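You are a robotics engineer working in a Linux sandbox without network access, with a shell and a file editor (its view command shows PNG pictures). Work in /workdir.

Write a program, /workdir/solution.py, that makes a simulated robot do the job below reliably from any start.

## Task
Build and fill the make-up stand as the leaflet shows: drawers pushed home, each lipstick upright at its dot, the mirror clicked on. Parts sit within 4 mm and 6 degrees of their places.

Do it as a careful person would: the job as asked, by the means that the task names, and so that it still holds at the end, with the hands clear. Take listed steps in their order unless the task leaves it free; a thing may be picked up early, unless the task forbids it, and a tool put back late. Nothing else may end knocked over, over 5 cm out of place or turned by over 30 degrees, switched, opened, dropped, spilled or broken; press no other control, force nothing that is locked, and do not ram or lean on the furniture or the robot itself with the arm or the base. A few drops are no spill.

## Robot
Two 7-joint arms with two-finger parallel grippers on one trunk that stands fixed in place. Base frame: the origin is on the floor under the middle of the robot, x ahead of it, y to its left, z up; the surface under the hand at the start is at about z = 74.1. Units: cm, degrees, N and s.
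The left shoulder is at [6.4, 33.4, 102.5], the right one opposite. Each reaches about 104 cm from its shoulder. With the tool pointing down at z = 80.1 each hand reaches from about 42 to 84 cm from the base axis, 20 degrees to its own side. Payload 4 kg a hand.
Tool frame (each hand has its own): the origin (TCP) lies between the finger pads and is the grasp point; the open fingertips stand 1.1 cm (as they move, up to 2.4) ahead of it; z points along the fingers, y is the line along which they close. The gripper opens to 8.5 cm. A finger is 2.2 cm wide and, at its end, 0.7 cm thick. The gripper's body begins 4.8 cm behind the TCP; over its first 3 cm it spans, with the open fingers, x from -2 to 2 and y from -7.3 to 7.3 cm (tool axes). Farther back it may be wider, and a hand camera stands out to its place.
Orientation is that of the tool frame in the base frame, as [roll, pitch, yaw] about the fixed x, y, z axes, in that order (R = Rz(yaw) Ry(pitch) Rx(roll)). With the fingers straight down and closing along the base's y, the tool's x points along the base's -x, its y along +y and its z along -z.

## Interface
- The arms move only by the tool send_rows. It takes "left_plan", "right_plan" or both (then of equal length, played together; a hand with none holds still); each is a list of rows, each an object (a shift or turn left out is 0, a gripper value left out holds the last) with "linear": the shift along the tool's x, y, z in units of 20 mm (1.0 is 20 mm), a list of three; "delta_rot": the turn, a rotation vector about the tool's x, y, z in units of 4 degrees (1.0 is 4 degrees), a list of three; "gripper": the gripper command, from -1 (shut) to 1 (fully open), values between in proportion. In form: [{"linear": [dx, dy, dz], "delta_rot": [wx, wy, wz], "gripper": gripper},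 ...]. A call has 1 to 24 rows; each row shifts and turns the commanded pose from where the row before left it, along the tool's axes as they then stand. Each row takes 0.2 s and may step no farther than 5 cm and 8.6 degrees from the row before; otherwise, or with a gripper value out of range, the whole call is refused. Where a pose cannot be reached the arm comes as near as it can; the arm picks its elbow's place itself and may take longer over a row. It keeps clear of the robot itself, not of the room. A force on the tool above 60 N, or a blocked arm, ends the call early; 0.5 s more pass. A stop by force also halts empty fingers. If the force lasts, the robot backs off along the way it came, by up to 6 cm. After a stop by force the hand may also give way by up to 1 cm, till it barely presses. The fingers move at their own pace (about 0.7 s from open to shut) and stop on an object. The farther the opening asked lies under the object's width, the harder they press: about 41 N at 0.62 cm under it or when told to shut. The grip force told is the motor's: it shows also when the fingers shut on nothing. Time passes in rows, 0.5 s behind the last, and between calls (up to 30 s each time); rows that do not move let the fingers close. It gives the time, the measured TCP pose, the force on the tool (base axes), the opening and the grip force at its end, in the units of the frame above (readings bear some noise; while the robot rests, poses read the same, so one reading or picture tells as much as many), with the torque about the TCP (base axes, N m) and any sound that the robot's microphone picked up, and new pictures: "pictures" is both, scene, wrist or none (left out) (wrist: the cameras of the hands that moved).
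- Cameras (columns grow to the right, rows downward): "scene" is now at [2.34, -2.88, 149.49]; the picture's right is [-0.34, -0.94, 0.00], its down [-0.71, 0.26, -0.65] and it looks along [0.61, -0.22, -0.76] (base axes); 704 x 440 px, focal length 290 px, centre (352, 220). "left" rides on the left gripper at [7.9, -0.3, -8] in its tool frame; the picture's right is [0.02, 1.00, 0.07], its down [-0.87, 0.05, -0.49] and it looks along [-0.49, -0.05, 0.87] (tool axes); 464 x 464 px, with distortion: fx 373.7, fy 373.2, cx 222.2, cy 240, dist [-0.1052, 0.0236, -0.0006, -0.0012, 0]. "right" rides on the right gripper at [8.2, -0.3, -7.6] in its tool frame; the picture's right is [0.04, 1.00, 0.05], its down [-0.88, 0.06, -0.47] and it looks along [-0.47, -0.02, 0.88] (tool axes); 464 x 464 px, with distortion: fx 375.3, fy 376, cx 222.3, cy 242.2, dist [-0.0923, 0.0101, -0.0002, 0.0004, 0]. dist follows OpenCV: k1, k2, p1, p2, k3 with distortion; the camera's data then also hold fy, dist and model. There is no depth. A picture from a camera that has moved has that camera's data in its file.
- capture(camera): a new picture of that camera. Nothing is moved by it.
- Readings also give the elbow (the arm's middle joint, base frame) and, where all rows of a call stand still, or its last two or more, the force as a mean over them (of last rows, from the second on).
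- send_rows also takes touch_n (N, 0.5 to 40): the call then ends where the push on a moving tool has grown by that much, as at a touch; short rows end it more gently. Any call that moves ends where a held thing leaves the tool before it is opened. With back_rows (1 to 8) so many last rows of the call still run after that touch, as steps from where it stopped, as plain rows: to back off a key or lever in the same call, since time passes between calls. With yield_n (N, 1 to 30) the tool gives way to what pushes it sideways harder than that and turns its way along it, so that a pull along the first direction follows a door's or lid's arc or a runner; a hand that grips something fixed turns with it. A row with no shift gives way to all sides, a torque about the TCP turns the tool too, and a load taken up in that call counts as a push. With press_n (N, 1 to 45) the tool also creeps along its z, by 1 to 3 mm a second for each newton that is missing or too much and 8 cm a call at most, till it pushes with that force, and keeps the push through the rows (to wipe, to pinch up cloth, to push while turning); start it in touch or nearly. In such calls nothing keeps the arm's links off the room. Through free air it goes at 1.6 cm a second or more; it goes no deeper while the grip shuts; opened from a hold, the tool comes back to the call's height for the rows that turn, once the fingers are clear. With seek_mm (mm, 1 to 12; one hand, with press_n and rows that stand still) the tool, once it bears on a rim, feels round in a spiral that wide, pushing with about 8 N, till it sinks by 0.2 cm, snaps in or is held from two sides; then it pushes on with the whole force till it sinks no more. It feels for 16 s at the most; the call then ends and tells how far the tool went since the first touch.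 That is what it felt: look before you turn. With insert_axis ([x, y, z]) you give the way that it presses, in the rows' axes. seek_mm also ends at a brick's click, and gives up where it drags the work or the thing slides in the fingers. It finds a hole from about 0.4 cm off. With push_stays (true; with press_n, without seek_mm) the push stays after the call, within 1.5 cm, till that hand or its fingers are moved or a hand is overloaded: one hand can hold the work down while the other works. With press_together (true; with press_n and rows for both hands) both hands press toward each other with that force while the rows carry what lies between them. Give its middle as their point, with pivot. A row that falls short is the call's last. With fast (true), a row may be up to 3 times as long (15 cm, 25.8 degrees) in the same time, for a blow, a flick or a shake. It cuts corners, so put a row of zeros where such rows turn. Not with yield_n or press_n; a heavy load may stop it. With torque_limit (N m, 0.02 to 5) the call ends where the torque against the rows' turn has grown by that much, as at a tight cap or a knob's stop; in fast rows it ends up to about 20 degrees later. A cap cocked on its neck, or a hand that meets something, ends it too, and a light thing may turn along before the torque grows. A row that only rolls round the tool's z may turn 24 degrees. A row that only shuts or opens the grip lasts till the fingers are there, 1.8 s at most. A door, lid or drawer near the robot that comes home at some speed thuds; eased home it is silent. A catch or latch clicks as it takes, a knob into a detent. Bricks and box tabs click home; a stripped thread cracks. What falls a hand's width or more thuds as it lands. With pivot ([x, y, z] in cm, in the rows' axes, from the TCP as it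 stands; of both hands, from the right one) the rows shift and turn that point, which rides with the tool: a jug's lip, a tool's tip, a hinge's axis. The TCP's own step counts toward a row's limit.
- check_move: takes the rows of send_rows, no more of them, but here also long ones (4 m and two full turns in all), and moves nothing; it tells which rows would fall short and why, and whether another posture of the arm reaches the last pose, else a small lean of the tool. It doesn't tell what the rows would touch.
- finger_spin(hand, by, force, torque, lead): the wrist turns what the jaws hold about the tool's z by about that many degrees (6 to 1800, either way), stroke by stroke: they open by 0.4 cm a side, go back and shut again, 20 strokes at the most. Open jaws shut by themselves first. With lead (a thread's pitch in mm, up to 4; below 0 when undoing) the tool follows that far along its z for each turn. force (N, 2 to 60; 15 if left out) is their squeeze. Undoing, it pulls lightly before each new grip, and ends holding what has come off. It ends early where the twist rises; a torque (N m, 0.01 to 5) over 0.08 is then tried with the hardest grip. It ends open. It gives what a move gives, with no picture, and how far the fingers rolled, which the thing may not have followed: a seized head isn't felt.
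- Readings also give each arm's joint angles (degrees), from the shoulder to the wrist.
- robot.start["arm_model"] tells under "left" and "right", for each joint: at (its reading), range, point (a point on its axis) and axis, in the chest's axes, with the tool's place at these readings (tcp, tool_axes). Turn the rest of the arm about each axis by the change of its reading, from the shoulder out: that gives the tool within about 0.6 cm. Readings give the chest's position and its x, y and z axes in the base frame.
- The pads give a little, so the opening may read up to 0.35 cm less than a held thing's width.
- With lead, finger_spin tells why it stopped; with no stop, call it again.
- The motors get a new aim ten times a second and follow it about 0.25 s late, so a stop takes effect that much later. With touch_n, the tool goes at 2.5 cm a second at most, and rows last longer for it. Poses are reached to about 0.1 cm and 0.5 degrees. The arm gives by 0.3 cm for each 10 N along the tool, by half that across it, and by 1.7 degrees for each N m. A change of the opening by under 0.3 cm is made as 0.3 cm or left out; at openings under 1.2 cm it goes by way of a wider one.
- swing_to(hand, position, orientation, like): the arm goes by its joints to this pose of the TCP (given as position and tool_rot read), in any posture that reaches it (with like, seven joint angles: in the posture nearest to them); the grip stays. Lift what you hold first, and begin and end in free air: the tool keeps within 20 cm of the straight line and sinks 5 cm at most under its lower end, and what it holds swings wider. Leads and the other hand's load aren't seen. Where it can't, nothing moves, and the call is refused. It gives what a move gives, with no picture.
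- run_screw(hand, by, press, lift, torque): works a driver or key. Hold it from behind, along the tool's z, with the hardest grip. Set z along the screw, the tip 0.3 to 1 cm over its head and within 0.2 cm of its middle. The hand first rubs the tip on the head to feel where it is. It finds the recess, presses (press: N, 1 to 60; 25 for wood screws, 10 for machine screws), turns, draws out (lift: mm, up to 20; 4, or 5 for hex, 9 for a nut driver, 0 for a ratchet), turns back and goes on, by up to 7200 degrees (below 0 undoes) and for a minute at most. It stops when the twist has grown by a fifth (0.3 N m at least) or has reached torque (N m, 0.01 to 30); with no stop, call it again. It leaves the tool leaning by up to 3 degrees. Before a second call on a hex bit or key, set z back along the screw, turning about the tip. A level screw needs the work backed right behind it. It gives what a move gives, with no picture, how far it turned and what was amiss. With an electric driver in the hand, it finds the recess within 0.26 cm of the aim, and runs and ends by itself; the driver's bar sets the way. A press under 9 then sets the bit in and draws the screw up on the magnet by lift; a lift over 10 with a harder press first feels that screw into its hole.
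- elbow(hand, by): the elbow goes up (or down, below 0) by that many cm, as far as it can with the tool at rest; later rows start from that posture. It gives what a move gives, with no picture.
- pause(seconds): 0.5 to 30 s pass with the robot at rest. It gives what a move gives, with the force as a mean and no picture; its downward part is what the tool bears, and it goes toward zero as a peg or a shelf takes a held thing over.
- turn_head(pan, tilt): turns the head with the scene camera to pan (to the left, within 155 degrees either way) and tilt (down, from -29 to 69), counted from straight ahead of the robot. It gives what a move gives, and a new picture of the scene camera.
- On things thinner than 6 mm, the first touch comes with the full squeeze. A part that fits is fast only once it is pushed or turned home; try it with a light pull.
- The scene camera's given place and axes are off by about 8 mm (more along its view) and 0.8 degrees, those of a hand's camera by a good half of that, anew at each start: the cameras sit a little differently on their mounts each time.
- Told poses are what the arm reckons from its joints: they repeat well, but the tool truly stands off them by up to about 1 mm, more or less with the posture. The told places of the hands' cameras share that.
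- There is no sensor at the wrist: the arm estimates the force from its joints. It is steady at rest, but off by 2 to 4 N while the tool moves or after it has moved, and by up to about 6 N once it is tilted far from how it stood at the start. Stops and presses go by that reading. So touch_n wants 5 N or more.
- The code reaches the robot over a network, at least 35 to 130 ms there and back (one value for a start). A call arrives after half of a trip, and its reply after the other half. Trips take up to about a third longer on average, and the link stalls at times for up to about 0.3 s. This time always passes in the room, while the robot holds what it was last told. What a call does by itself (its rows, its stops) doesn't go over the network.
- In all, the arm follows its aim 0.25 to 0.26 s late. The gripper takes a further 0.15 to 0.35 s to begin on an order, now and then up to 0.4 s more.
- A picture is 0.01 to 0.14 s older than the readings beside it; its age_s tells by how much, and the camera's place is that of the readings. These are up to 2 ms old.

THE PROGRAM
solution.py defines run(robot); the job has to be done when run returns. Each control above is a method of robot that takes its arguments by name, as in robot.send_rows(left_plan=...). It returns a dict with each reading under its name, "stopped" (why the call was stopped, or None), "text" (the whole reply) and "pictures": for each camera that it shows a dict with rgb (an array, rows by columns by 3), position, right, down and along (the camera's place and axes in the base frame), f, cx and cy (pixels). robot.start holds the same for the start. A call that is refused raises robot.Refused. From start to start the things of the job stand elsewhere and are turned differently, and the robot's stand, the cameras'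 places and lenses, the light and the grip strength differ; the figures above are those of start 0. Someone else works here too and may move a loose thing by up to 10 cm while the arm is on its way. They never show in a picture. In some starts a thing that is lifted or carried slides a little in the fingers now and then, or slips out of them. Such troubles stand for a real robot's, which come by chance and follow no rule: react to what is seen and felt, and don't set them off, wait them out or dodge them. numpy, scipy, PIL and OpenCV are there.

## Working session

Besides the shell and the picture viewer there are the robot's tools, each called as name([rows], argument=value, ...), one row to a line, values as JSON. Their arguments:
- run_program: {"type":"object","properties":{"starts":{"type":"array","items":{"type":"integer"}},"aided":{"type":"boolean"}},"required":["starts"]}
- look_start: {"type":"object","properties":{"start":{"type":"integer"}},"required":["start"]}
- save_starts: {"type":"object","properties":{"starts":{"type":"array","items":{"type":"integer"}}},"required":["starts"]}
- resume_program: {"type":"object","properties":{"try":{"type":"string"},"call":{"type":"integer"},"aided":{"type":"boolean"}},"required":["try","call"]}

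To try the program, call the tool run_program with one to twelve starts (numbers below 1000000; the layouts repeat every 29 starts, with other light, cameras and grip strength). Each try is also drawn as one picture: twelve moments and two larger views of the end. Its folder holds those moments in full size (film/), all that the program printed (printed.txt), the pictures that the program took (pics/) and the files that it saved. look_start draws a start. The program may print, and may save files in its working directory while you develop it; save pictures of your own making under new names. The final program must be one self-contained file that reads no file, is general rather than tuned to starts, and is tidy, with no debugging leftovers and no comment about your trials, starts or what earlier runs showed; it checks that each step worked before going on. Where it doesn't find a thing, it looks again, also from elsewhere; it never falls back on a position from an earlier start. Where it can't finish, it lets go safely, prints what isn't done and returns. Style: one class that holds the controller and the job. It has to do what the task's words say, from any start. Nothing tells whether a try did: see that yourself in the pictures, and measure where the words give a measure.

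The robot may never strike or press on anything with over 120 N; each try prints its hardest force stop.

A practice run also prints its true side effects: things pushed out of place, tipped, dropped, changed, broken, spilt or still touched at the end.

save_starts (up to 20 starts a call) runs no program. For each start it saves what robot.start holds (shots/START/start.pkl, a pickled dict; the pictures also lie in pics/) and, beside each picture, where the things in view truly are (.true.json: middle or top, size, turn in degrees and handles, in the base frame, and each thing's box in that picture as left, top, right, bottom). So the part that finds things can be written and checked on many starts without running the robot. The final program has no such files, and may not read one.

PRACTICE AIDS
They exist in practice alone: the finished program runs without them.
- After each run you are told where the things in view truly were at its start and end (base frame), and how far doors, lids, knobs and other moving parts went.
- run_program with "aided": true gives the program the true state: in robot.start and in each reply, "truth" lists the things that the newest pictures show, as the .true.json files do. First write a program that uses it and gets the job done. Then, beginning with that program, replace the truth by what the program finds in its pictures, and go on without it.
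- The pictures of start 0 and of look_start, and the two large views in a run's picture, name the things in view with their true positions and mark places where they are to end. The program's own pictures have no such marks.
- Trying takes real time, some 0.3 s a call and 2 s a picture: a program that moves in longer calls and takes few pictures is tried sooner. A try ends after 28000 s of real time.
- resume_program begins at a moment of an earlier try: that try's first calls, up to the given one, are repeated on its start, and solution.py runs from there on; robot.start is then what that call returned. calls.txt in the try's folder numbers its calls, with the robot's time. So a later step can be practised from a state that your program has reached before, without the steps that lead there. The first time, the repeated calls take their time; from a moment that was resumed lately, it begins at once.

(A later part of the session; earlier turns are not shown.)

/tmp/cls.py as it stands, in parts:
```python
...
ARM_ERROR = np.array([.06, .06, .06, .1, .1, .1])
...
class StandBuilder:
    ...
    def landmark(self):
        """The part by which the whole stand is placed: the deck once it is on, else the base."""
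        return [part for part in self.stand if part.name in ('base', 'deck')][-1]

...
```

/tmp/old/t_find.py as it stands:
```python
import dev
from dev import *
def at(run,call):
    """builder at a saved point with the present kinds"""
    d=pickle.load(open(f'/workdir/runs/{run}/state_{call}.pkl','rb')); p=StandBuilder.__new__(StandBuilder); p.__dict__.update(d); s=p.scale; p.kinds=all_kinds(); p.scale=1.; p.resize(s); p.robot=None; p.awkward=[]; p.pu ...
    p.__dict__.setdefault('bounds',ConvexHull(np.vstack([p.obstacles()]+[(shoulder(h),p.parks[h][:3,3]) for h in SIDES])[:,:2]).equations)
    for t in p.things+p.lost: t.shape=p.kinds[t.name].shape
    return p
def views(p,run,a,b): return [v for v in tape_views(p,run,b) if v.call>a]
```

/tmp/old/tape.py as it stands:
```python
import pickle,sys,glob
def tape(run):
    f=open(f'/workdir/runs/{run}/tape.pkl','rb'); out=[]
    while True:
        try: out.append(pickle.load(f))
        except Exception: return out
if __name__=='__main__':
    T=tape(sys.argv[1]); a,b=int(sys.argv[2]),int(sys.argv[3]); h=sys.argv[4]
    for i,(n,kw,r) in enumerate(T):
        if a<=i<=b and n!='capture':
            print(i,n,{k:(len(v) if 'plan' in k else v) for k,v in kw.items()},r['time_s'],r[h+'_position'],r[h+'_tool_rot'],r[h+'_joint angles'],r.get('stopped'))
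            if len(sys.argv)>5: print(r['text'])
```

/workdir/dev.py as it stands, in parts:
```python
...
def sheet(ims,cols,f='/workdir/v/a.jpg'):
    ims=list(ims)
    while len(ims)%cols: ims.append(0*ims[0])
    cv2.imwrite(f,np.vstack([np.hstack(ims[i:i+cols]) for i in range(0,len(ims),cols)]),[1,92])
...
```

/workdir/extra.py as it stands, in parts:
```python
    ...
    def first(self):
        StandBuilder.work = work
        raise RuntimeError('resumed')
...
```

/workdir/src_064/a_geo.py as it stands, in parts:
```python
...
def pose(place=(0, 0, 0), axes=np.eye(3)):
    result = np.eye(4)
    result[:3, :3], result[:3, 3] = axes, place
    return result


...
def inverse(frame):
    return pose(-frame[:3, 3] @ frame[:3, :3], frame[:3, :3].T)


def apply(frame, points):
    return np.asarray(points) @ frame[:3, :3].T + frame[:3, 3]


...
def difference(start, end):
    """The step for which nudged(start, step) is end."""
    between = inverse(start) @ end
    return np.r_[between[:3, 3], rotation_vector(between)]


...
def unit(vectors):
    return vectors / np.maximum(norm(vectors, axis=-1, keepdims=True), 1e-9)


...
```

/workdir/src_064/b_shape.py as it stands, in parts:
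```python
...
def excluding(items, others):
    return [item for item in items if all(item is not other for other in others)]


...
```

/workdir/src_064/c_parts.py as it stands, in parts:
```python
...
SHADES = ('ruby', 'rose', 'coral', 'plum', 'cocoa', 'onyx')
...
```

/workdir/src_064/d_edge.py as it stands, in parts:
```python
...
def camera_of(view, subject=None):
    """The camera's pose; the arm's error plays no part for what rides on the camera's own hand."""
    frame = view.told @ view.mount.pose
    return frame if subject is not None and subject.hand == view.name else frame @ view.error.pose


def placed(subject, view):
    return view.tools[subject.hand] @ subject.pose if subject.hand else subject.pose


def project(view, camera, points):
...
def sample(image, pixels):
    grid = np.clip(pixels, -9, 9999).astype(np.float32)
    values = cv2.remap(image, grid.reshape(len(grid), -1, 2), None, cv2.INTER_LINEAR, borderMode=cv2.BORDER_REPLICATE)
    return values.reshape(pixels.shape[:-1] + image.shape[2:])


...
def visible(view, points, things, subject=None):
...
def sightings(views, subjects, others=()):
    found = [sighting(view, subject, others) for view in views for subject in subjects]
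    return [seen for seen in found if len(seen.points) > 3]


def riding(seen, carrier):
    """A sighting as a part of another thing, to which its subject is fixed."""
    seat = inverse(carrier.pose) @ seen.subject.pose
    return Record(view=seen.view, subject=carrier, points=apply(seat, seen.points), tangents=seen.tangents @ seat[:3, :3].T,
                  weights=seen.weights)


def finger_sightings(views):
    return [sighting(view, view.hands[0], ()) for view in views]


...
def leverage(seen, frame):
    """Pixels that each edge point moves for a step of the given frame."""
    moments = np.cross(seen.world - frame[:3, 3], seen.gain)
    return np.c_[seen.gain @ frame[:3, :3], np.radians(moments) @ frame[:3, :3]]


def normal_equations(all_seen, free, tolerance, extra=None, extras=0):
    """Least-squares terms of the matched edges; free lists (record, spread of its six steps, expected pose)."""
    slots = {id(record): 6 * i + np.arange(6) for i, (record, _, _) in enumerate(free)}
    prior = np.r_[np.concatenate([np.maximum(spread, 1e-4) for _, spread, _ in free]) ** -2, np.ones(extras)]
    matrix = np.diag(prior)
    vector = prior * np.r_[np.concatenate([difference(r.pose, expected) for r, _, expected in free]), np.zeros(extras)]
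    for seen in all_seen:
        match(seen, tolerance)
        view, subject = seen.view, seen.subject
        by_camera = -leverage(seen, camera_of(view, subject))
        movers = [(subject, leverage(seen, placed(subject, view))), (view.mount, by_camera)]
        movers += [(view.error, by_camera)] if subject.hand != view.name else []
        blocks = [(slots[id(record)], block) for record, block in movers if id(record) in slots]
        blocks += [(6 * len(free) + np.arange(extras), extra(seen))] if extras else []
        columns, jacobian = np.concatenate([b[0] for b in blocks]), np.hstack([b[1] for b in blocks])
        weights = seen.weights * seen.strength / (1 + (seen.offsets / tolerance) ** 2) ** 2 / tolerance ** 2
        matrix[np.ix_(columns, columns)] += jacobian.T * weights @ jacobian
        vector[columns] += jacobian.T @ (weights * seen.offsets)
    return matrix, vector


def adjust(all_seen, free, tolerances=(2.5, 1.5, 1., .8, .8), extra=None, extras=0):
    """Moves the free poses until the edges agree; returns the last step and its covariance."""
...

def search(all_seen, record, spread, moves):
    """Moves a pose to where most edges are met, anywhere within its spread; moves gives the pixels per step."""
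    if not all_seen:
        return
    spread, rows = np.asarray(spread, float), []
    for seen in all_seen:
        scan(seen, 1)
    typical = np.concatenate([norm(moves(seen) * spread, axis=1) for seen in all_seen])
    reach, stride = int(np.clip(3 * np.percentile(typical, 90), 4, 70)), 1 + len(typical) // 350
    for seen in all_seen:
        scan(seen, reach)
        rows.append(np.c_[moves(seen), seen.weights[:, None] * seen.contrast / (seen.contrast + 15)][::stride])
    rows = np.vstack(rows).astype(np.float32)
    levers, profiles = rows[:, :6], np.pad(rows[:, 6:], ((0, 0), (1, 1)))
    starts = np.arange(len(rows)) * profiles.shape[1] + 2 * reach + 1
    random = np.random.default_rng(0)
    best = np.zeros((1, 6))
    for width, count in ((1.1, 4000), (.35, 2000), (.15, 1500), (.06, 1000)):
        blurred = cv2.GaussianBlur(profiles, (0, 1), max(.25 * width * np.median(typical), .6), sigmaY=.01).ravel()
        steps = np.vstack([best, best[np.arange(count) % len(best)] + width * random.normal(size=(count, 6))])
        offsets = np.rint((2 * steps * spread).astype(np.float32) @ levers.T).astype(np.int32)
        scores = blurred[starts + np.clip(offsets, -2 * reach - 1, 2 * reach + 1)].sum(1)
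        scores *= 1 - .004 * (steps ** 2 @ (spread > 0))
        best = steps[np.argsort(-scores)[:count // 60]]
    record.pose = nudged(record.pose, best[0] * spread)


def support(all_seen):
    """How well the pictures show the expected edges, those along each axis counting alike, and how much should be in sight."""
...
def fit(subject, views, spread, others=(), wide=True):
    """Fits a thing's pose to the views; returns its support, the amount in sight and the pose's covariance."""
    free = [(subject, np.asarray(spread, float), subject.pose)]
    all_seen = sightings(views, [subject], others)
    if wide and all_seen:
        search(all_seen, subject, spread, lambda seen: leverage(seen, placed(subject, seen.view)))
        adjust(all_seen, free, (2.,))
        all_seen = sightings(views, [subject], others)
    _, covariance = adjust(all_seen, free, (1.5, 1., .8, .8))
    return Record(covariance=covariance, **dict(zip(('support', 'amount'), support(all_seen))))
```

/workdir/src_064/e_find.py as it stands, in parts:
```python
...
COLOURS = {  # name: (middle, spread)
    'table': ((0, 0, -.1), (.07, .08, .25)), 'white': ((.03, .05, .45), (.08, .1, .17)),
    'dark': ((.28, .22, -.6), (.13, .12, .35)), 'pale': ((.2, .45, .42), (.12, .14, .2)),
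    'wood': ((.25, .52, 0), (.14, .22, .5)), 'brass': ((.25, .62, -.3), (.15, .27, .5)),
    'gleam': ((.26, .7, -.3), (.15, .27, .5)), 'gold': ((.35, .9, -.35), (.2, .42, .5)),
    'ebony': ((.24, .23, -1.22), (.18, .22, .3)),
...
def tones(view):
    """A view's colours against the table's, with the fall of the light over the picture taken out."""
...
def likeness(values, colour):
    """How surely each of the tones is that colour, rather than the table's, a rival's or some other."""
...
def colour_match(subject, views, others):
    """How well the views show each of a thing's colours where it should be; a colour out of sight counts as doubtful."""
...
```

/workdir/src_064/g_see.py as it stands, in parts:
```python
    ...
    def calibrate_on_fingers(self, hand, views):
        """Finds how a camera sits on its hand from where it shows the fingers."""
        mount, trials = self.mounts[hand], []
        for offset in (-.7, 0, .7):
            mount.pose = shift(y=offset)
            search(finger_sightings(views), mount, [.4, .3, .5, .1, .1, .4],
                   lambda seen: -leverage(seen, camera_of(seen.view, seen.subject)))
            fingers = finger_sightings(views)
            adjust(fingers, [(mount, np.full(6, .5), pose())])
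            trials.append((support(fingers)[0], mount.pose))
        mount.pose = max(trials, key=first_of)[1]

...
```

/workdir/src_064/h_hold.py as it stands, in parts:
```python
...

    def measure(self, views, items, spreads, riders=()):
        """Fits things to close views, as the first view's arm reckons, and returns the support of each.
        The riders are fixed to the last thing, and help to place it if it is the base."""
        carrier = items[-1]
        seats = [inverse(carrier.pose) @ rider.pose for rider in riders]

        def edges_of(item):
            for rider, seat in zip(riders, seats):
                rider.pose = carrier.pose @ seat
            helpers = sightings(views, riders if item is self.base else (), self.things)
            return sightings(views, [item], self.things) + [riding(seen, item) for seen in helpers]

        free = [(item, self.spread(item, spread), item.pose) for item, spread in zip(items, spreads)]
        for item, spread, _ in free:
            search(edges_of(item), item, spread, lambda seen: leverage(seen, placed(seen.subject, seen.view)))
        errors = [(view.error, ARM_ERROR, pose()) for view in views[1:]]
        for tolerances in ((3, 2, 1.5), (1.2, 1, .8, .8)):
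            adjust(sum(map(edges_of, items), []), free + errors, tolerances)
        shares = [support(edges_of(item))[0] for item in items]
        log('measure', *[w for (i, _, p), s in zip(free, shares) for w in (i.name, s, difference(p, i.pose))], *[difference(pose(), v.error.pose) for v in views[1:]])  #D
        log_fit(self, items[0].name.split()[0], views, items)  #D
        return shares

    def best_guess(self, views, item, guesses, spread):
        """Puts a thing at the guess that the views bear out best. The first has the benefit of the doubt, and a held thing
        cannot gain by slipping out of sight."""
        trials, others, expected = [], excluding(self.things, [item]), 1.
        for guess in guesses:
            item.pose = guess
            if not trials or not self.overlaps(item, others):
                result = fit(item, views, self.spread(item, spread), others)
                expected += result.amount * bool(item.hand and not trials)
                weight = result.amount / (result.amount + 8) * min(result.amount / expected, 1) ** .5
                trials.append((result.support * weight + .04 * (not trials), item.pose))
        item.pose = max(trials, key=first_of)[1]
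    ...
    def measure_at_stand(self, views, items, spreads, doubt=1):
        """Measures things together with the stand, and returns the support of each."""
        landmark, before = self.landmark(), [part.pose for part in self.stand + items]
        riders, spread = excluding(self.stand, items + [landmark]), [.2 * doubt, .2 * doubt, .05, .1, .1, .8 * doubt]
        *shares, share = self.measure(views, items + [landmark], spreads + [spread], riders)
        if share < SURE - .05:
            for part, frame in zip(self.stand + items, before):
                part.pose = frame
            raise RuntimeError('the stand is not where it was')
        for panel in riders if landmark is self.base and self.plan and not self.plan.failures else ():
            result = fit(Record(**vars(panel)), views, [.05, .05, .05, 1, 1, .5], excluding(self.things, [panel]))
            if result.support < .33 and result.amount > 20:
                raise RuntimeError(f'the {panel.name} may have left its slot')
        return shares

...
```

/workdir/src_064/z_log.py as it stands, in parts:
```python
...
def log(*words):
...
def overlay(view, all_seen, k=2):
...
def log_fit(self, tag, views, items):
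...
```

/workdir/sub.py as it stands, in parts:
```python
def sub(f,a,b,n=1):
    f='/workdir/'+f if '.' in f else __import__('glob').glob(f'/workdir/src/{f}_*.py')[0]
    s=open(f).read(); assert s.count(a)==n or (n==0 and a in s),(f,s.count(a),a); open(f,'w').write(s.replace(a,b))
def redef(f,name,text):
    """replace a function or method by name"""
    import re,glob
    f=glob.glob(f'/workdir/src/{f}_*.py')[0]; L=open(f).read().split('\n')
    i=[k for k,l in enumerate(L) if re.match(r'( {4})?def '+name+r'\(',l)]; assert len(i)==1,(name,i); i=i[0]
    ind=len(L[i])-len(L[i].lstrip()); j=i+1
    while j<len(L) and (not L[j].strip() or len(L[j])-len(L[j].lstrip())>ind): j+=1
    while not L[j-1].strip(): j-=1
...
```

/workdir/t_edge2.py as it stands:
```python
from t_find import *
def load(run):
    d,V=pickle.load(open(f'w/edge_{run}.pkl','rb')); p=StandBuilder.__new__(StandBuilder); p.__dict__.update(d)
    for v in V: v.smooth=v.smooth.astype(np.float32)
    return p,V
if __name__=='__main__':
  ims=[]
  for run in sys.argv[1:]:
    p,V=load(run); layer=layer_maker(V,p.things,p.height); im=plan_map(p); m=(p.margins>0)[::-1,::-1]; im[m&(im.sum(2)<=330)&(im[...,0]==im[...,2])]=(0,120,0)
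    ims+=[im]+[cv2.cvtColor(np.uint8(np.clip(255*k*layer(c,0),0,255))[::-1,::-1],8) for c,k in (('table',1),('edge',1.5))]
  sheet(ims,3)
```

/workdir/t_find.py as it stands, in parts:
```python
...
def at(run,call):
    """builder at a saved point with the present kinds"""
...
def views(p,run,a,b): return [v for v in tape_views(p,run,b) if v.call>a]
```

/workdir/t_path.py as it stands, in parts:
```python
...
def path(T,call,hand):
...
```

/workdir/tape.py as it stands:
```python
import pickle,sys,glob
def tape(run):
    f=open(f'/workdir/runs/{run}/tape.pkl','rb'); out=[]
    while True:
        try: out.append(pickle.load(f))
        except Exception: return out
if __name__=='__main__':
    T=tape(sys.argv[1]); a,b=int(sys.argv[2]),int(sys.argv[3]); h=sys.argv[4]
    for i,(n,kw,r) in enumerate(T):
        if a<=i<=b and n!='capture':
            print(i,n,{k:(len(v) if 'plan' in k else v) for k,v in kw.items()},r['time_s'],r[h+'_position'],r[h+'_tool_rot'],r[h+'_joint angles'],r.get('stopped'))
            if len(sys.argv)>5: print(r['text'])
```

```bash
cd /workdir && cat > e25.py <<'EOF'
from sub import *
redef('h','measure','''
    def measure(self, views, items, spreads, riders=()):
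        """Fits things to close views, as the first view's arm reckons, and returns the support of each.
        The riders are fixed to the last thing, and help to place it if it is the base.
        As the arms may disagree widely, it is also tried to line up the views on the stand first."""
        def edges_of(item, among=views):
            set_poses(riders, [carrier.pose @ seat for seat in seats])
            helpers = sightings(among, riders if item is self.base else (), self.things)
            return sightings(among, [item], self.things) + [riding(seen, item) for seen in helpers]

        carrier, trials = items[-1], []
        seats = [inverse(carrier.pose) @ rider.pose for rider in riders]
        free = [(item, self.spread(item, spread), item.pose) for item, spread in zip(items, spreads)]
        errors = [(view.error, ARM_ERROR, pose()) for view in views[1:]]
        records = [record for record, _, _ in free + errors] + list(riders)
        before = [record.pose for record in records]
        for lined_up in (False, True) if errors and carrier is self.landmark() else (False,):
            set_poses(records, before)
            if lined_up:
                search(edges_of(carrier, views[:1]), carrier, spreads[-1])
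                for view in views[1:]:
                    search(edges_of(carrier, [view]), view.error, 2 * ARM_ERROR, camera_leverage)
            for item, spread, _ in free:
                search(edges_of(item), item, spread)
            for tolerances in ((3, 2, 1.5)[lined_up:], (1.2, 1, .8, .8)):
                adjust(sum(map(edges_of, items), []), free + errors, tolerances)
            shares = [support(edges_of(item))[0] for item in items]
            trials.append((sum(shares) - .02 * lined_up, shares, [record.pose for record in records]))
        _, shares, after = max(trials, key=first_of)
        set_poses(records, after)
        log('measure', *[w for (i, _, p), s in zip(free, shares) for w in (i.name, s, difference(p, i.pose))], *[difference(pose(), v.error.pose) for v in views[1:]])  #D
        log_fit(self, items[0].name.split()[0], views, items)  #D
        return shares
''')
sub('h','''            for part, frame in zip(self.stand + items, before):
                part.pose = frame
''','''            set_poses(self.stand + items, before)
''')
sub('d','''def normal_equations(''','''def subject_leverage(seen):
    return leverage(seen, placed(seen.subject, seen.view))


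def camera_leverage(seen):
    return -leverage(seen, camera_of(seen.view, seen.subject))


def set_poses(records, frames):
    for record, frame in zip(records, frames):
        record.pose = frame


def normal_equations(''')
sub('d','''        view, subject = seen.view, seen.subject
        by_camera = -leverage(seen, camera_of(view, subject))
        movers = [(subject, leverage(seen, placed(subject, view))), (view.mount, by_camera)]''','''        view, subject, by_camera = seen.view, seen.subject, camera_leverage(seen)
        movers = [(subject, subject_leverage(seen)), (view.mount, by_camera)]''')
sub('d','def search(all_seen, record, spread, moves):','def search(all_seen, record, spread, moves=subject_leverage):')
sub('d','search(all_seen, subject, spread, lambda seen: leverage(seen, placed(subject, seen.view)))','search(all_seen, subject, spread)')
sub('g','''            search(finger_sightings(views), mount, [.4, .3, .5, .1, .1, .4],
                   lambda seen: -leverage(seen, camera_of(seen.view, seen.subject)))''','''            search(finger_sightings(views), mount, [.4, .3, .5, .1, .1, .4], camera_leverage)''')
EOF
python e25.py && python build.py && grep -n "leverage(" src/*.py | grep -v d_edge; grep -n "def crops" -A8 dev.py; grep -n "def tape_views" -A3 dev.py; cat > t_c.py <<'EOF'
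from t_find import *
run='064_start161'; p=at(run,203); V=views(p,run,0,119)
for name in ('coral lipstick','rose lipstick'):
    t=[t for t in p.things if t.name==name][0]
    print(name,support(sightings(V,[t],p.things)),colour_match(t,V,p.things))
t=[t for t in p.things if t.name=='coral lipstick'][0]; ims=[]
for v in V:
    S=sightings([v],[t],p.things)
    if S and support(S)[1]>8:
        P=apply(t.pose,np.array([[0,0,1.2],[0,0,5.]])); px=project(v,camera_of(v),P)
        print(v.call,v.name,np.round(support(S),2),round(colour_match(t,[v],p.things),2),sample(tones(v),px).round(2).tolist())
        im=overlay(v,S); c=np.int32(2*px.mean(0)); im=np.pad(im,((150,150),(150,150),(0,0)))[c[1]:c[1]+300,c[0]:c[0]+300]; ims.append(im)
sheet(ims[:18],6)
EOF
python t_c.py | sed 's/\([0-9]\.[0-9][0-9]\)[0-9]*/\1/g'
```

```text
2625 lines
52:def crops(p,V,t,centre=None,half=None,n=8,size=200,draw=True):
53-    """zoomed crops of a thing in the views that show it"""
54-    c=apply(placed(t,V[0]),t.shape.centre if centre is None else centre); half=half or t.shape.radius*1.1; out=[]
55-    for v in sorted(V,key=lambda v:norm(v.told[:3,3]-c)):
56-        if t.hand: c=apply(placed(t,v),t.shape.centre if centre is None else centre)
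57-        C=camera_of(v,t)
58-        if inside(v,project(v,C,c)) and visible(v,c[None],[])[0] or t.hand:
59-            u=project(v,C,c); r=half*v.focal[0]/norm(C[:3,3]-c); k=size/2/r
60-            M=np.array([[k,0,size/2-k*u[0]],[0,k,size/2-k*u[1]]]); im=cv2.warpAffine(np.uint8(255*(v.rgb[:,:,::-1]/255)**.8),M,(size,size),flags=cv2.INTER_CUBIC)
37:def tape_views(p,run,upto=9999):
38-    """all views of a run, made for builder p"""
39-    R=Replay(run); out=[]; keep=p.state,p.robot; p.robot=R
40-    for i,(n,kw,r) in enumerate(R.T[:upto+1]):
coral lipstick (np.float64(0.69), np.float64(606.86)) 0.46
rose lipstick (np.float64(0.71), np.float64(390.46)) 0.61
4 right [ 0.64 26.57] 0.32 [[0.28, 0.34, -0.60], [0.55, 0.17, -0.54]]
19 right [ 0.73 32.81] 0.41 [[0.37, 0.31, -0.62], [0.57, 0.18, -0.44]]
22 right [ 0.78 34.31] 0.38 [[0.43, 0.09, -0.56], [0.56, 0.20, -0.10]]
51 right [ 0.43 64.82] 0.63 [[0.33, 0.33, -0.20], [0.56, 0.25, 0.17]]
55 right [ 0.72 64.67] 0.57 [[0.49, 0.20, -0.17], [0.60, 0.20, -0.0]]
56 right [ 0.74 64.63] 0.57 [[0.51, 0.18, -0.15], [0.58, 0.20, 0.01]]
60 right [ 0.78 64.82] 0.23 [[0.50, 0.18, -0.61], [0.56, 0.15, -0.62]]
80 right [ 0.76 34.35] 0.36 [[0.40, 0.14, -0.57], [0.56, 0.18, -0.28]]
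99 right [ 0.41 18.62] 0.17 [[0.34, 0.31, -0.61], [0.52, 0.15, -0.56]]
108 right [ 0.48 33.49] 0.44 [[0.54, 0.17, -0.50], [0.60, 0.21, -0.33]]
111 right [ 0.72 34.16] 0.45 [[0.41, 0.07, -0.5], [0.54, 0.27, 0.07]]
115 right [ 0.79 64.61] 0.64 [[0.54, 0.20, 0.0], [0.58, 0.21, 0.15]]
119 right [ 0.8 64.8] 0.35 [[0.46, 0.15, -0.64], [0.56, 0.14, -0.56]]
```

View /workdir/v/a.jpg

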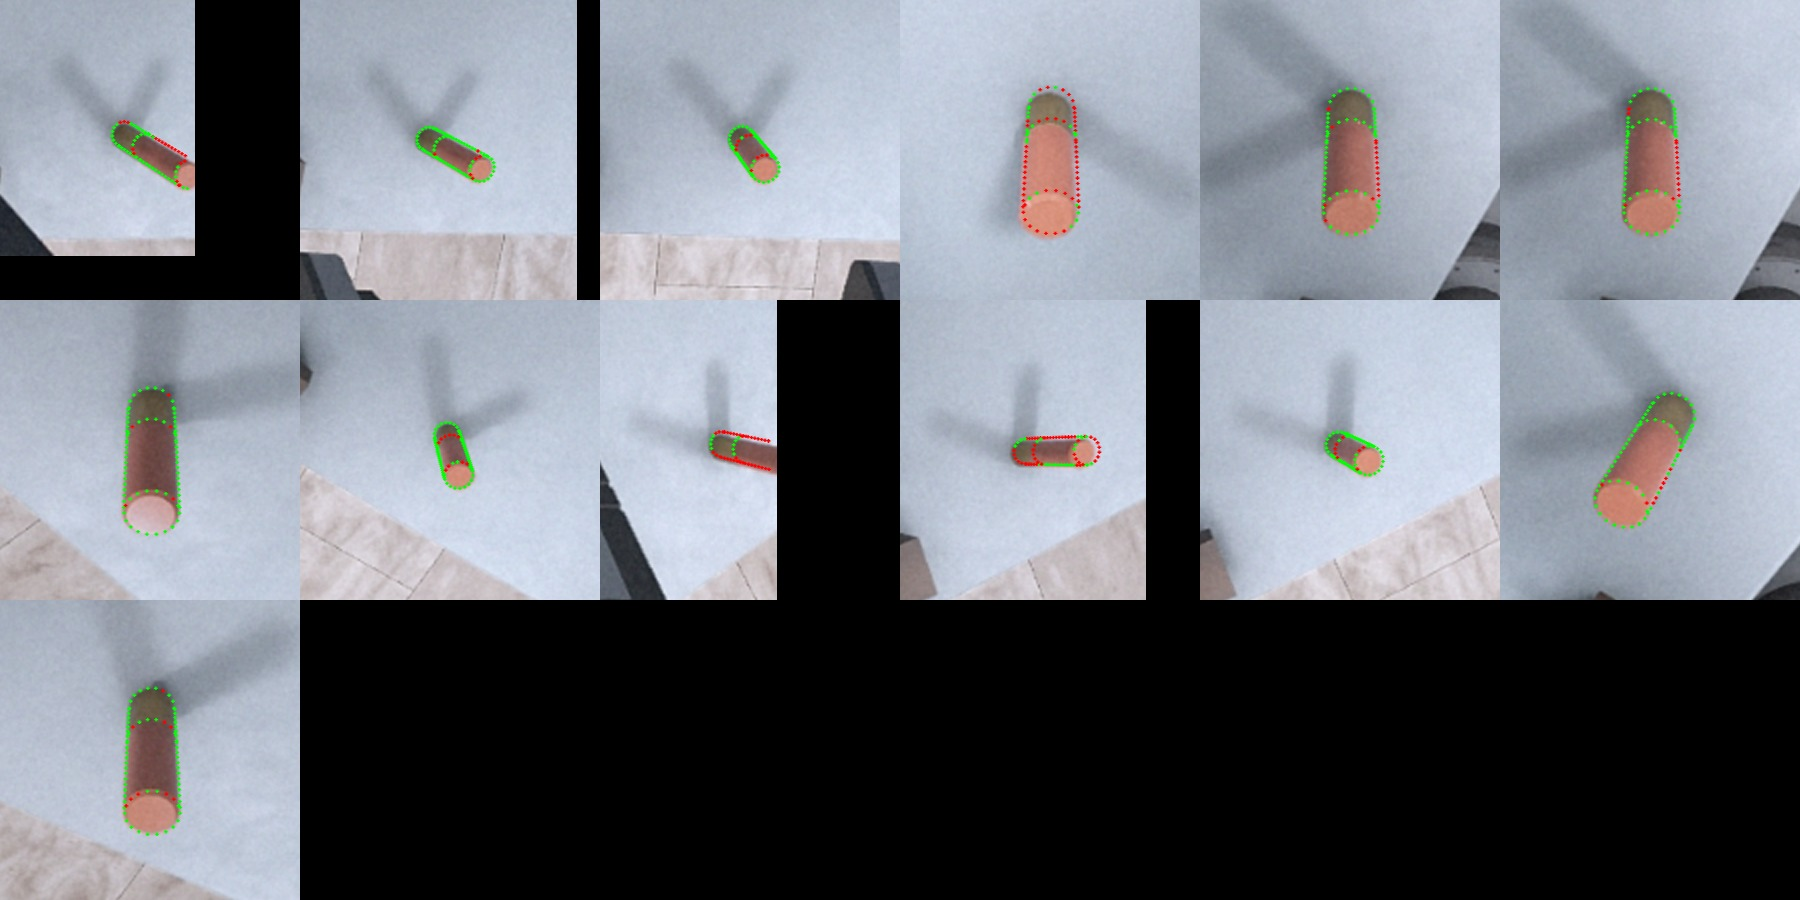

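```bash
cd /workdir && cat > t_col2.py <<'EOF'
import sys,os; os.environ['OMP_NUM_THREADS']=os.environ['OPENBLAS_NUM_THREADS']='1'
from t_edge2 import *
def one(run):
    if os.path.exists(f'w/edge_{run}.pkl'): p,V=load(run)
    else:
        c=min(int(f.split('_')[-1][:-4]) for f in glob.glob(f'runs/{run}/state_*.pkl') if 'state_119' not in f); p=at(run,c); V=views(p,run,0,min(c,50))
    out=[]
    for t in p.things:
        b=t.shape; got={}
        if t.name in ('leaflet',): continue
        pick=np.random.default_rng(0).random(len(b.skin))<400/len(b.skin)
        for v in V:
            C=camera_of(v); P=apply(t.pose,b.skin[pick]); s=(b.normals[pick]@t.pose[:3,:3].T*unit(C[:3,3]-P)).sum(1)>.3; s&=visible(v,P,[t]+excluding(p.things,[t]),t)&(b.skin[pick,2]>=t.sunk)
            for c in set(b.colours[pick][s])-{'','white'}: got.setdefault(c,[]).append(sample(tones(v),project(v,C,P[s&(b.colours[pick]==c)])))
        out.append((run,t.name,{c:np.vstack(x) for c,x in got.items()},support(sightings(V,[t],p.things))))
    return out
if __name__=='__main__':
    import multiprocessing as mp
    runs=[f[7:-4] for f in sorted(glob.glob('w/edge_*.pkl'))]+[f'064_start{k}' for k in (159,160,161,162,166)]
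    with mp.Pool(2) as P: O=sum(P.map(one,runs,1),[])
    pickle.dump(O,open('w/col2.pkl','wb'))
EOF
python t_col2.py; cat > t_col3.py <<'EOF'
from dev import *
O=pickle.load(open('w/col2.pkl','rb')); L=[o for o in O if 'lipstick' in o[1]]
def table():
    for s in SHADES:
        own=[o for o in L if o[1].startswith(s)]
        M=np.array([[likeness(o[2][s],c).mean() for c in SHADES] for o in own]); k=SHADES.index(s)
        print(f'{s:6}',np.percentile(M[:,k],[0,3,10,50]).round(2),own[M[:,k].argmin()][0],'taken for',M.max(0).round(2),'pts',np.vstack([o[2][s] for o in own]).mean(0).round(2),np.vstack([o[2][s] for o in own]).std(0).round(2))
table()
B=np.array([likeness(o[2]['brass'],'brass').mean() for o in L]); print('brass',np.percentile(B,[0,3,10,50]).round(2),np.vstack([o[2]['brass'] for o in L]).mean(0),np.vstack([o[2]['brass'] for o in L]).std(0))
for n in sorted(set(o[1] for o in O)):
    S=[(o[3][0]*o[3][1]/(o[3][1]+8)*np.prod([likeness(x,c).mean()**(1/len(o[2])) for c,x in o[2].items()]),o[0][-3:]) for o in O if o[1]==n]; S.sort()
    print(n,[f'{a:.2f} {b}' for a,b in S[:3]],round(np.median([a for a,b in S]),2))
EOF
python t_col3.py
```

```text
ruby   [0.5  0.55 0.65 0.79] 061_start145 taken for [0.9  0.14 0.09 0.05 0.38 0.01] pts [ 1.07 -0.04 -0.03] [0.39 0.28 0.28]
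rose   [0.38 0.46 0.54 0.64] 057_start125 taken for [0.25 0.78 0.13 0.29 0.15 0.01] pts [ 0.44 -0.11  0.14] [0.09 0.11 0.28]
coral  [0.18 0.41 0.5  0.73] 064_start161 taken for [0.46 0.01 0.94 0.   0.57 0.  ] pts [0.55 0.51 0.21] [0.12 0.25 0.29]
plum   [0.63 0.66 0.69 0.77] 053_start115 taken for [0.12 0.08 0.01 0.83 0.12 0.19] pts [ 0.44 -0.48 -0.39] [0.16 0.24 0.27]
cocoa  [0.38 0.43 0.5  0.64] 061_start139 taken for [0.25 0.02 0.38 0.01 0.83 0.38] pts [ 0.37  0.28 -0.48] [0.13 0.17 0.28]
onyx   [0.68 0.74 0.77 0.84] 050_start100 taken for [0.01 0.01 0.03 0.   0.16 0.93] pts [ 0.04  0.04 -1.04] [0.06 0.11 0.35]Traceback (most recent call last):
  File "/workdir/t_col3.py", line 9, in <module>
    B=np.array([likeness(o[2]['brass'],'brass').mean() for o in L]); print('brass',np.percentile(B,[0,3,10,50]).round(2),np.vstack([o[2]['brass'] for o in L]).mean(0),np.vstack([o[2]['brass'] for o in L]).std(0))
                         ~~~~^^^^^^^^^
KeyError: 'brass'
```

```bash
cd /workdir && sed -i 's/append(sample(tones(v),project(v,C,P\[s&(b.colours\[pick\]==c)\])))/append(np.c_[sample(tones(v),project(v,C,P[s\&(b.colours[pick]==c)])),(b.normals[pick]@t.pose[2,:3])[s\&(b.colours[pick]==c)]])/' t_col2.py && python t_col2.py; cat > t_col3.py <<'EOF'
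from dev import *
O=pickle.load(open('w/col2.pkl','rb')); L=[o for o in O if 'lipstick' in o[1]]
def lk(x,c,w): return np.average(likeness(x[:,:3],c),weights=w+np.maximum(x[:,3],0))
def table(w):
    print('w',w)
    for s in SHADES:
        own=[o for o in L if o[1].startswith(s)]
        M=np.array([[lk(o[2][s],c,w) for c in SHADES] for o in own]); k=SHADES.index(s); A=np.vstack([o[2][s] for o in own]); T=A[A[:,3]>.5,:3]; S=A[A[:,3]<.5,:3]
        print(f'{s:6}',np.percentile(M[:,k],[0,3,10,50]).round(2),own[M[:,k].argmin()][0][-3:],'as',M.max(0).round(2),*(['top',T.mean(0).round(2),T.std(0).round(2),'side',S.mean(0).round(2),S.std(0).round(2)] if w>9 else []))
if __name__=='__main__':
  for w in (99,.25,.1): table(w)
  for n in sorted(set(o[1] for o in O)):
    print(n,end=' ')
    for w in (99,.25):
        S=[(o[3][0]*o[3][1]/(o[3][1]+8)*np.prod([lk(x,c,w)**(1/len(o[2])) for c,x in o[2].items()]),o[0][-3:]) for o in O if o[1]==n]; S.sort()
        print([f'{a:.2f} {b}' for a,b in S[:3]],round(np.median([a for a,b in S]),2),end=' ')
    print()
EOF
python t_col3.py
```

```text
w 99
ruby   [0.5  0.55 0.65 0.79] 145 as [0.9  0.14 0.09 0.05 0.38 0.01] top [ 1.43 -0.11  0.24] [0.31 0.37 0.14] side [ 0.94 -0.01 -0.14] [0.32 0.23 0.25]
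rose   [0.38 0.46 0.54 0.64] 125 as [0.25 0.78 0.13 0.29 0.15 0.01] top [ 0.45 -0.15  0.45] [0.09 0.06 0.13] side [ 0.43 -0.1   0.04] [0.09 0.11 0.25]
coral  [0.18 0.41 0.5  0.73] 161 as [0.46 0.01 0.94 0.   0.56 0.  ] top [0.59 0.62 0.49] [0.1  0.26 0.13] side [0.54 0.47 0.12] [0.12 0.23 0.27]
plum   [0.63 0.66 0.69 0.77] 115 as [0.12 0.08 0.01 0.83 0.12 0.19] top [ 0.59 -0.68 -0.15] [0.13 0.15 0.16] side [ 0.38 -0.4  -0.48] [0.14 0.23 0.25]
cocoa  [0.38 0.43 0.5  0.63] 139 as [0.25 0.02 0.38 0.01 0.83 0.38] top [ 0.47  0.41 -0.23] [0.12 0.18 0.18] side [ 0.33  0.23 -0.57] [0.11 0.14 0.25]
onyx   [0.68 0.74 0.77 0.84] 100 as [0.01 0.01 0.03 0.   0.16 0.93] top [ 0.03  0.01 -1.11] [0.04 0.04 0.33] side [ 0.04  0.05 -1.02] [0.06 0.12 0.36]
w 0.25
ruby   [0.41 0.44 0.49 0.84] 145 as [0.94 0.09 0.07 0.02 0.25 0.  ]
rose   [0.43 0.54 0.63 0.71] 125 as [0.28 0.82 0.13 0.23 0.07 0.01]
coral  [0.35 0.38 0.63 0.8 ] 145 as [0.37 0.02 0.94 0.   0.38 0.  ]
plum   [0.6  0.69 0.72 0.8 ] 141 as [0.15 0.11 0.01 0.87 0.07 0.1 ]
cocoa  [0.16 0.25 0.33 0.53] 149 as [0.34 0.01 0.59 0.01 0.8  0.19]
onyx   [0.76 0.77 0.8  0.89] 149 as [0.01 0.   0.02 0.   0.08 0.96]
w 0.1
ruby   [0.38 0.39 0.42 0.85] 145 as [0.95 0.11 0.06 0.02 0.16 0.  ]
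rose   [0.44 0.58 0.67 0.74] 125 as [0.29 0.85 0.13 0.21 0.04 0.  ]
coral  [0.29 0.44 0.68 0.84] 145 as [0.33 0.02 0.94 0.   0.28 0.  ]
plum   [0.57 0.68 0.71 0.83] 141 as [0.18 0.14 0.   0.89 0.04 0.06]
cocoa  [0.1  0.21 0.25 0.46] 149 as [0.37 0.02 0.64 0.   0.8  0.11]
onyx   [0.73 0.77 0.81 0.91] 145 as [0.01 0.   0.01 0.   0.05 0.97]
back panel ['0.65 123', '0.66 142', '0.67 152'] 0.82 ['0.65 123', '0.66 142', '0.67 152'] 0.82 
base ['0.68 115', '0.69 162', '0.70 116'] 0.76 ['0.68 115', '0.69 162', '0.70 116'] 0.76 
cocoa lipstick ['0.35 139', '0.43 106', '0.44 118'] 0.54 ['0.28 149', '0.29 139', '0.32 103'] 0.48 
coral lipstick ['0.25 161', '0.43 125', '0.45 145'] 0.6 ['0.35 161', '0.38 145', '0.45 146'] 0.63 
deck ['0.48 106', '0.51 134', '0.51 145'] 0.64 ['0.46 106', '0.47 145', '0.48 162'] 0.58 
drawer ['0.61 144', '0.62 144', '0.63 121'] 0.72 ['0.58 101', '0.62 130', '0.63 132'] 0.72 
mirror ['0.40 104', '0.44 121', '0.46 149'] 0.55 ['0.42 121', '0.43 104', '0.45 149'] 0.55 
onyx lipstick ['0.49 100', '0.53 127', '0.55 115'] 0.64 ['0.54 100', '0.55 127', '0.59 139'] 0.66 
plum lipstick ['0.45 115', '0.46 100', '0.47 130'] 0.56 ['0.45 100', '0.48 104', '0.49 147'] 0.57 
post ['0.31 138', '0.32 144', '0.33 118'] 0.53 ['0.32 144', '0.35 138', '0.39 143'] 0.54 
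powder brush ['0.32 155', '0.36 121', '0.43 116'] 0.59 ['0.33 155', '0.37 121', '0.43 166'] 0.6 
rose lipstick ['0.40 125', '0.44 129', '0.44 106'] 0.54 ['0.43 125', '0.47 129', '0.47 106'] 0.56 
ruby lipstick ['0.37 145', '0.40 130', '0.45 130'] 0.6 ['0.33 145', '0.41 130', '0.45 158'] 0.61 
shadow brush ['0.47 126', '0.48 120', '0.48 124'] 0.6 ['0.48 124', '0.49 124', '0.49 120'] 0.6 
upright ['0.47 152', '0.58 145', '0.60 142'] 0.75 ['0.49 152', '0.61 122', '0.63 123'] 0.75 
```

```bash
cd /workdir && cat > t_col4.py <<'EOF'
import t_col3
from t_col3 import *
def mk(a,b,c0):
    def lk(x,c,w):
        up=np.maximum(x[:,3:],0)*(c in SHADES); lit=up-c0*(c in SHADES)
        return np.average(likeness(x[:,:3]*(1-lit*[a,a,0])-lit*[0,0,b],c),weights=w+up[:,0])
    return lk
for a,b,c0,w in ((.25,.37,.25,.5),(.25,.37,.25,.25),(.2,.37,.25,.25),(.1,.37,.25,.25)):
    print(a,b,c0); t_col3.lk=mk(a,b,c0); table(w)
EOF
python t_col4.py
```

```text
0.25 0.37 0.25
w 0.5
ruby   [0.56 0.66 0.75 0.87] 146 as [0.95 0.1  0.1  0.03 0.25 0.  ]
rose   [0.46 0.49 0.58 0.67] 129 as [0.25 0.8  0.12 0.26 0.09 0.  ]
coral  [0.15 0.49 0.61 0.77] 161 as [0.41 0.01 0.91 0.   0.57 0.  ]
plum   [0.71 0.73 0.76 0.83] 155 as [0.09 0.09 0.01 0.93 0.09 0.09]
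cocoa  [0.51 0.53 0.65 0.77] 141 as [0.19 0.01 0.26 0.01 0.93 0.17]
onyx   [0.71 0.74 0.77 0.85] 100 as [0.01 0.   0.02 0.   0.12 0.94]
0.25 0.37 0.25
w 0.25
ruby   [0.53 0.69 0.77 0.88] 146 as [0.96 0.09 0.1  0.03 0.21 0.  ]
rose   [0.46 0.51 0.59 0.69] 129 as [0.24 0.81 0.11 0.25 0.07 0.  ]
coral  [0.15 0.53 0.63 0.79] 161 as [0.38 0.01 0.91 0.   0.58 0.  ]
plum   [0.71 0.73 0.77 0.85] 155 as [0.09 0.1  0.01 0.93 0.07 0.07]
cocoa  [0.47 0.53 0.64 0.79] 146 as [0.19 0.01 0.25 0.01 0.93 0.13]
onyx   [0.74 0.77 0.8  0.87] 149 as [0.01 0.   0.02 0.   0.09 0.95]
0.2 0.37 0.25
w 0.25
ruby   [0.52 0.64 0.74 0.87] 146 as [0.96 0.09 0.08 0.03 0.21 0.  ]
rose   [0.47 0.51 0.6  0.69] 129 as [0.23 0.81 0.11 0.26 0.07 0.  ]
coral  [0.16 0.53 0.63 0.8 ] 161 as [0.39 0.01 0.91 0.   0.57 0.  ]
plum   [0.72 0.73 0.77 0.85] 155 as [0.08 0.1  0.01 0.92 0.07 0.07]
cocoa  [0.44 0.49 0.59 0.78] 146 as [0.21 0.01 0.28 0.01 0.92 0.13]
onyx   [0.74 0.77 0.8  0.87] 149 as [0.01 0.   0.02 0.   0.09 0.95]
0.1 0.37 0.25
w 0.25
ruby   [0.49 0.54 0.69 0.87] 146 as [0.96 0.1  0.07 0.03 0.22 0.  ]
rose   [0.41 0.52 0.61 0.69] 125 as [0.24 0.82 0.12 0.3  0.07 0.  ]
coral  [0.19 0.47 0.64 0.8 ] 161 as [0.43 0.01 0.91 0.   0.54 0.  ]
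plum   [0.7  0.74 0.77 0.84] 141 as [0.09 0.09 0.01 0.91 0.07 0.07]
cocoa  [0.36 0.4  0.51 0.74] 149 as [0.26 0.01 0.35 0.01 0.9  0.14]
onyx   [0.74 0.77 0.8  0.87] 149 as [0.01 0.   0.02 0.   0.09 0.95]
```

```bash
cd /workdir && cat > t_col5.py <<'EOF'
import t_col3
from t_col3 import *
from scipy.optimize import minimize
C0=np.array([COLOURS[s] for s in SHADES]); rng=np.random.default_rng(0); W=.35
def pick(x): w=W+np.maximum(x[:,3],0); return x[rng.choice(len(x),150,p=w/w.sum())]
Xs=np.array([pick(o[2][o[1].split()[0]]) for o in L]); K=np.array([SHADES.index(o[1].split()[0]) for o in L])
def lit(x,a=.25,b=.37): l=np.maximum(x[...,3:],0)-.25; return x[...,:3]*(1-l*[a,a,0])-l*[0,0,b]
T=lit(Xs); tb=np.exp(-.5*(((T-COLOURS['table'][0])/COLOURS['table'][1])**2).sum(-1))
def un(v): v=v.reshape(6,2,3); return np.stack([C0[:,0]+v[:,0]*C0[:,1],C0[:,1]*np.exp(v[:,1])],1)
def f(v):
    C=un(v); c=np.exp(-.5*(((T[:,:,None]-C[:,0])/C[:,1])**2).sum(-1)); l=(c/(c.sum(-1,keepdims=True)+tb[...,None]+.02)).mean(1); own=l[np.arange(len(K)),K]
    return (own**-2.).mean()+.05*(v**2).sum()+.1*v.reshape(6,2,3)[:,1].sum()/6
r=minimize(f,np.zeros(36),method='L-BFGS-B',options=dict(maxiter=40)); C=un(r.x).round(2)
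for s,c in zip(SHADES,C): print(s,COLOURS[s],c.tolist()); COLOURS[s]=c
t_col3.lk=lambda x,c,w: np.average(likeness(lit(x),c),weights=w+np.maximum(x[:,3],0)); table(W)
bad=0
for run in set(o[0] for o in L):
    R=sorted([o for o in L if o[0]==run],key=lambda o:SHADES.index(o[1].split()[0])); M=np.array([[t_col3.lk(o[2][o[1].split()[0]],c,W) for c in SHADES] for o in R])
    m=(np.diag(M)-(M-9*np.eye(6)).max(0)); 
    if m.min()<.42: print(run,SHADES[m.argmin()],m.min().round(2))
EOF
python t_col5.py; grep -n "COLOURS\[" src/*.py | cut -c1-150
```

```text
ruby ((1.05, -0.04, -0.05), (0.33, 0.33, 0.35)) [[1.18, -0.05, -0.06], [0.23, 0.38, 0.32]]
rose ((0.48, -0.17, 0.18), (0.14, 0.1, 0.35)) [[0.46, -0.16, 0.18], [0.13, 0.1, 0.32]]
coral ((0.59, 0.46, 0.27), (0.15, 0.24, 0.3)) [[0.57, 0.5, 0.24], [0.13, 0.24, 0.27]]
plum ((0.49, -0.57, -0.32), (0.2, 0.2, 0.35)) [[0.47, -0.58, -0.38], [0.2, 0.16, 0.31]]
cocoa ((0.39, 0.25, -0.47), (0.14, 0.13, 0.3)) [[0.37, 0.28, -0.55], [0.13, 0.17, 0.2]]
onyx ((0.04, 0.02, -1.15), (0.14, 0.14, 0.3)) [[0.02, 0.02, -1.15], [0.1, 0.12, 0.34]]
w 0.35
ruby   [0.6  0.62 0.72 0.83] 146 as [0.94 0.15 0.12 0.02 0.27 0.  ]
rose   [0.62 0.71 0.8  0.86] 129 as [0.03 0.95 0.13 0.18 0.08 0.  ]
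coral  [0.33 0.69 0.74 0.89] 161 as [0.2  0.04 0.96 0.   0.53 0.  ]
plum   [0.72 0.74 0.78 0.86] 155 as [0.02 0.13 0.01 0.96 0.08 0.05]
cocoa  [0.6  0.64 0.74 0.86] 103 as [0.04 0.03 0.28 0.   0.95 0.09]
onyx   [0.75 0.76 0.79 0.87] 149 as [0.   0.01 0.02 0.   0.11 0.95]
064_start161 cocoa 0.28
src/e_find.py:72:        middle, spread = np.float32(COLOURS[name])
src/m_job.py:77:        middles, spreads = np.array([COLOURS[shade] for shade in SHADES]).transpose(1, 0, 2)
```

```bash
cd /workdir && sed -i 's/W=.35/W=9/' t_col5.py && python t_col5.py
```

```text
ruby ((1.05, -0.04, -0.05), (0.33, 0.33, 0.35)) [[1.18, -0.05, -0.07], [0.23, 0.35, 0.34]]
rose ((0.48, -0.17, 0.18), (0.14, 0.1, 0.35)) [[0.47, -0.16, 0.17], [0.13, 0.1, 0.33]]
coral ((0.59, 0.46, 0.27), (0.15, 0.24, 0.3)) [[0.59, 0.5, 0.24], [0.13, 0.24, 0.3]]
plum ((0.49, -0.57, -0.32), (0.2, 0.2, 0.35)) [[0.46, -0.58, -0.39], [0.21, 0.16, 0.32]]
cocoa ((0.39, 0.25, -0.47), (0.14, 0.13, 0.3)) [[0.36, 0.27, -0.54], [0.12, 0.16, 0.24]]
onyx ((0.04, 0.02, -1.15), (0.14, 0.14, 0.3)) [[0.02, 0.03, -1.13], [0.1, 0.13, 0.37]]
w 9
ruby   [0.49 0.57 0.63 0.78] 116 as [0.93 0.2  0.16 0.03 0.34 0.  ]
rose   [0.63 0.67 0.75 0.84] 129 as [0.04 0.94 0.16 0.22 0.15 0.01]
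coral  [0.3  0.6  0.68 0.86] 161 as [0.27 0.02 0.95 0.   0.57 0.  ]
plum   [0.7  0.72 0.74 0.81] 115 as [0.02 0.12 0.02 0.96 0.13 0.09]
cocoa  [0.54 0.59 0.68 0.83] 103 as [0.04 0.03 0.35 0.01 0.95 0.17]
onyx   [0.65 0.73 0.77 0.83] 100 as [0.   0.01 0.03 0.   0.18 0.92]
061_start145 coral 0.39
064_start161 cocoa 0.21
057_start125 ruby 0.4
```

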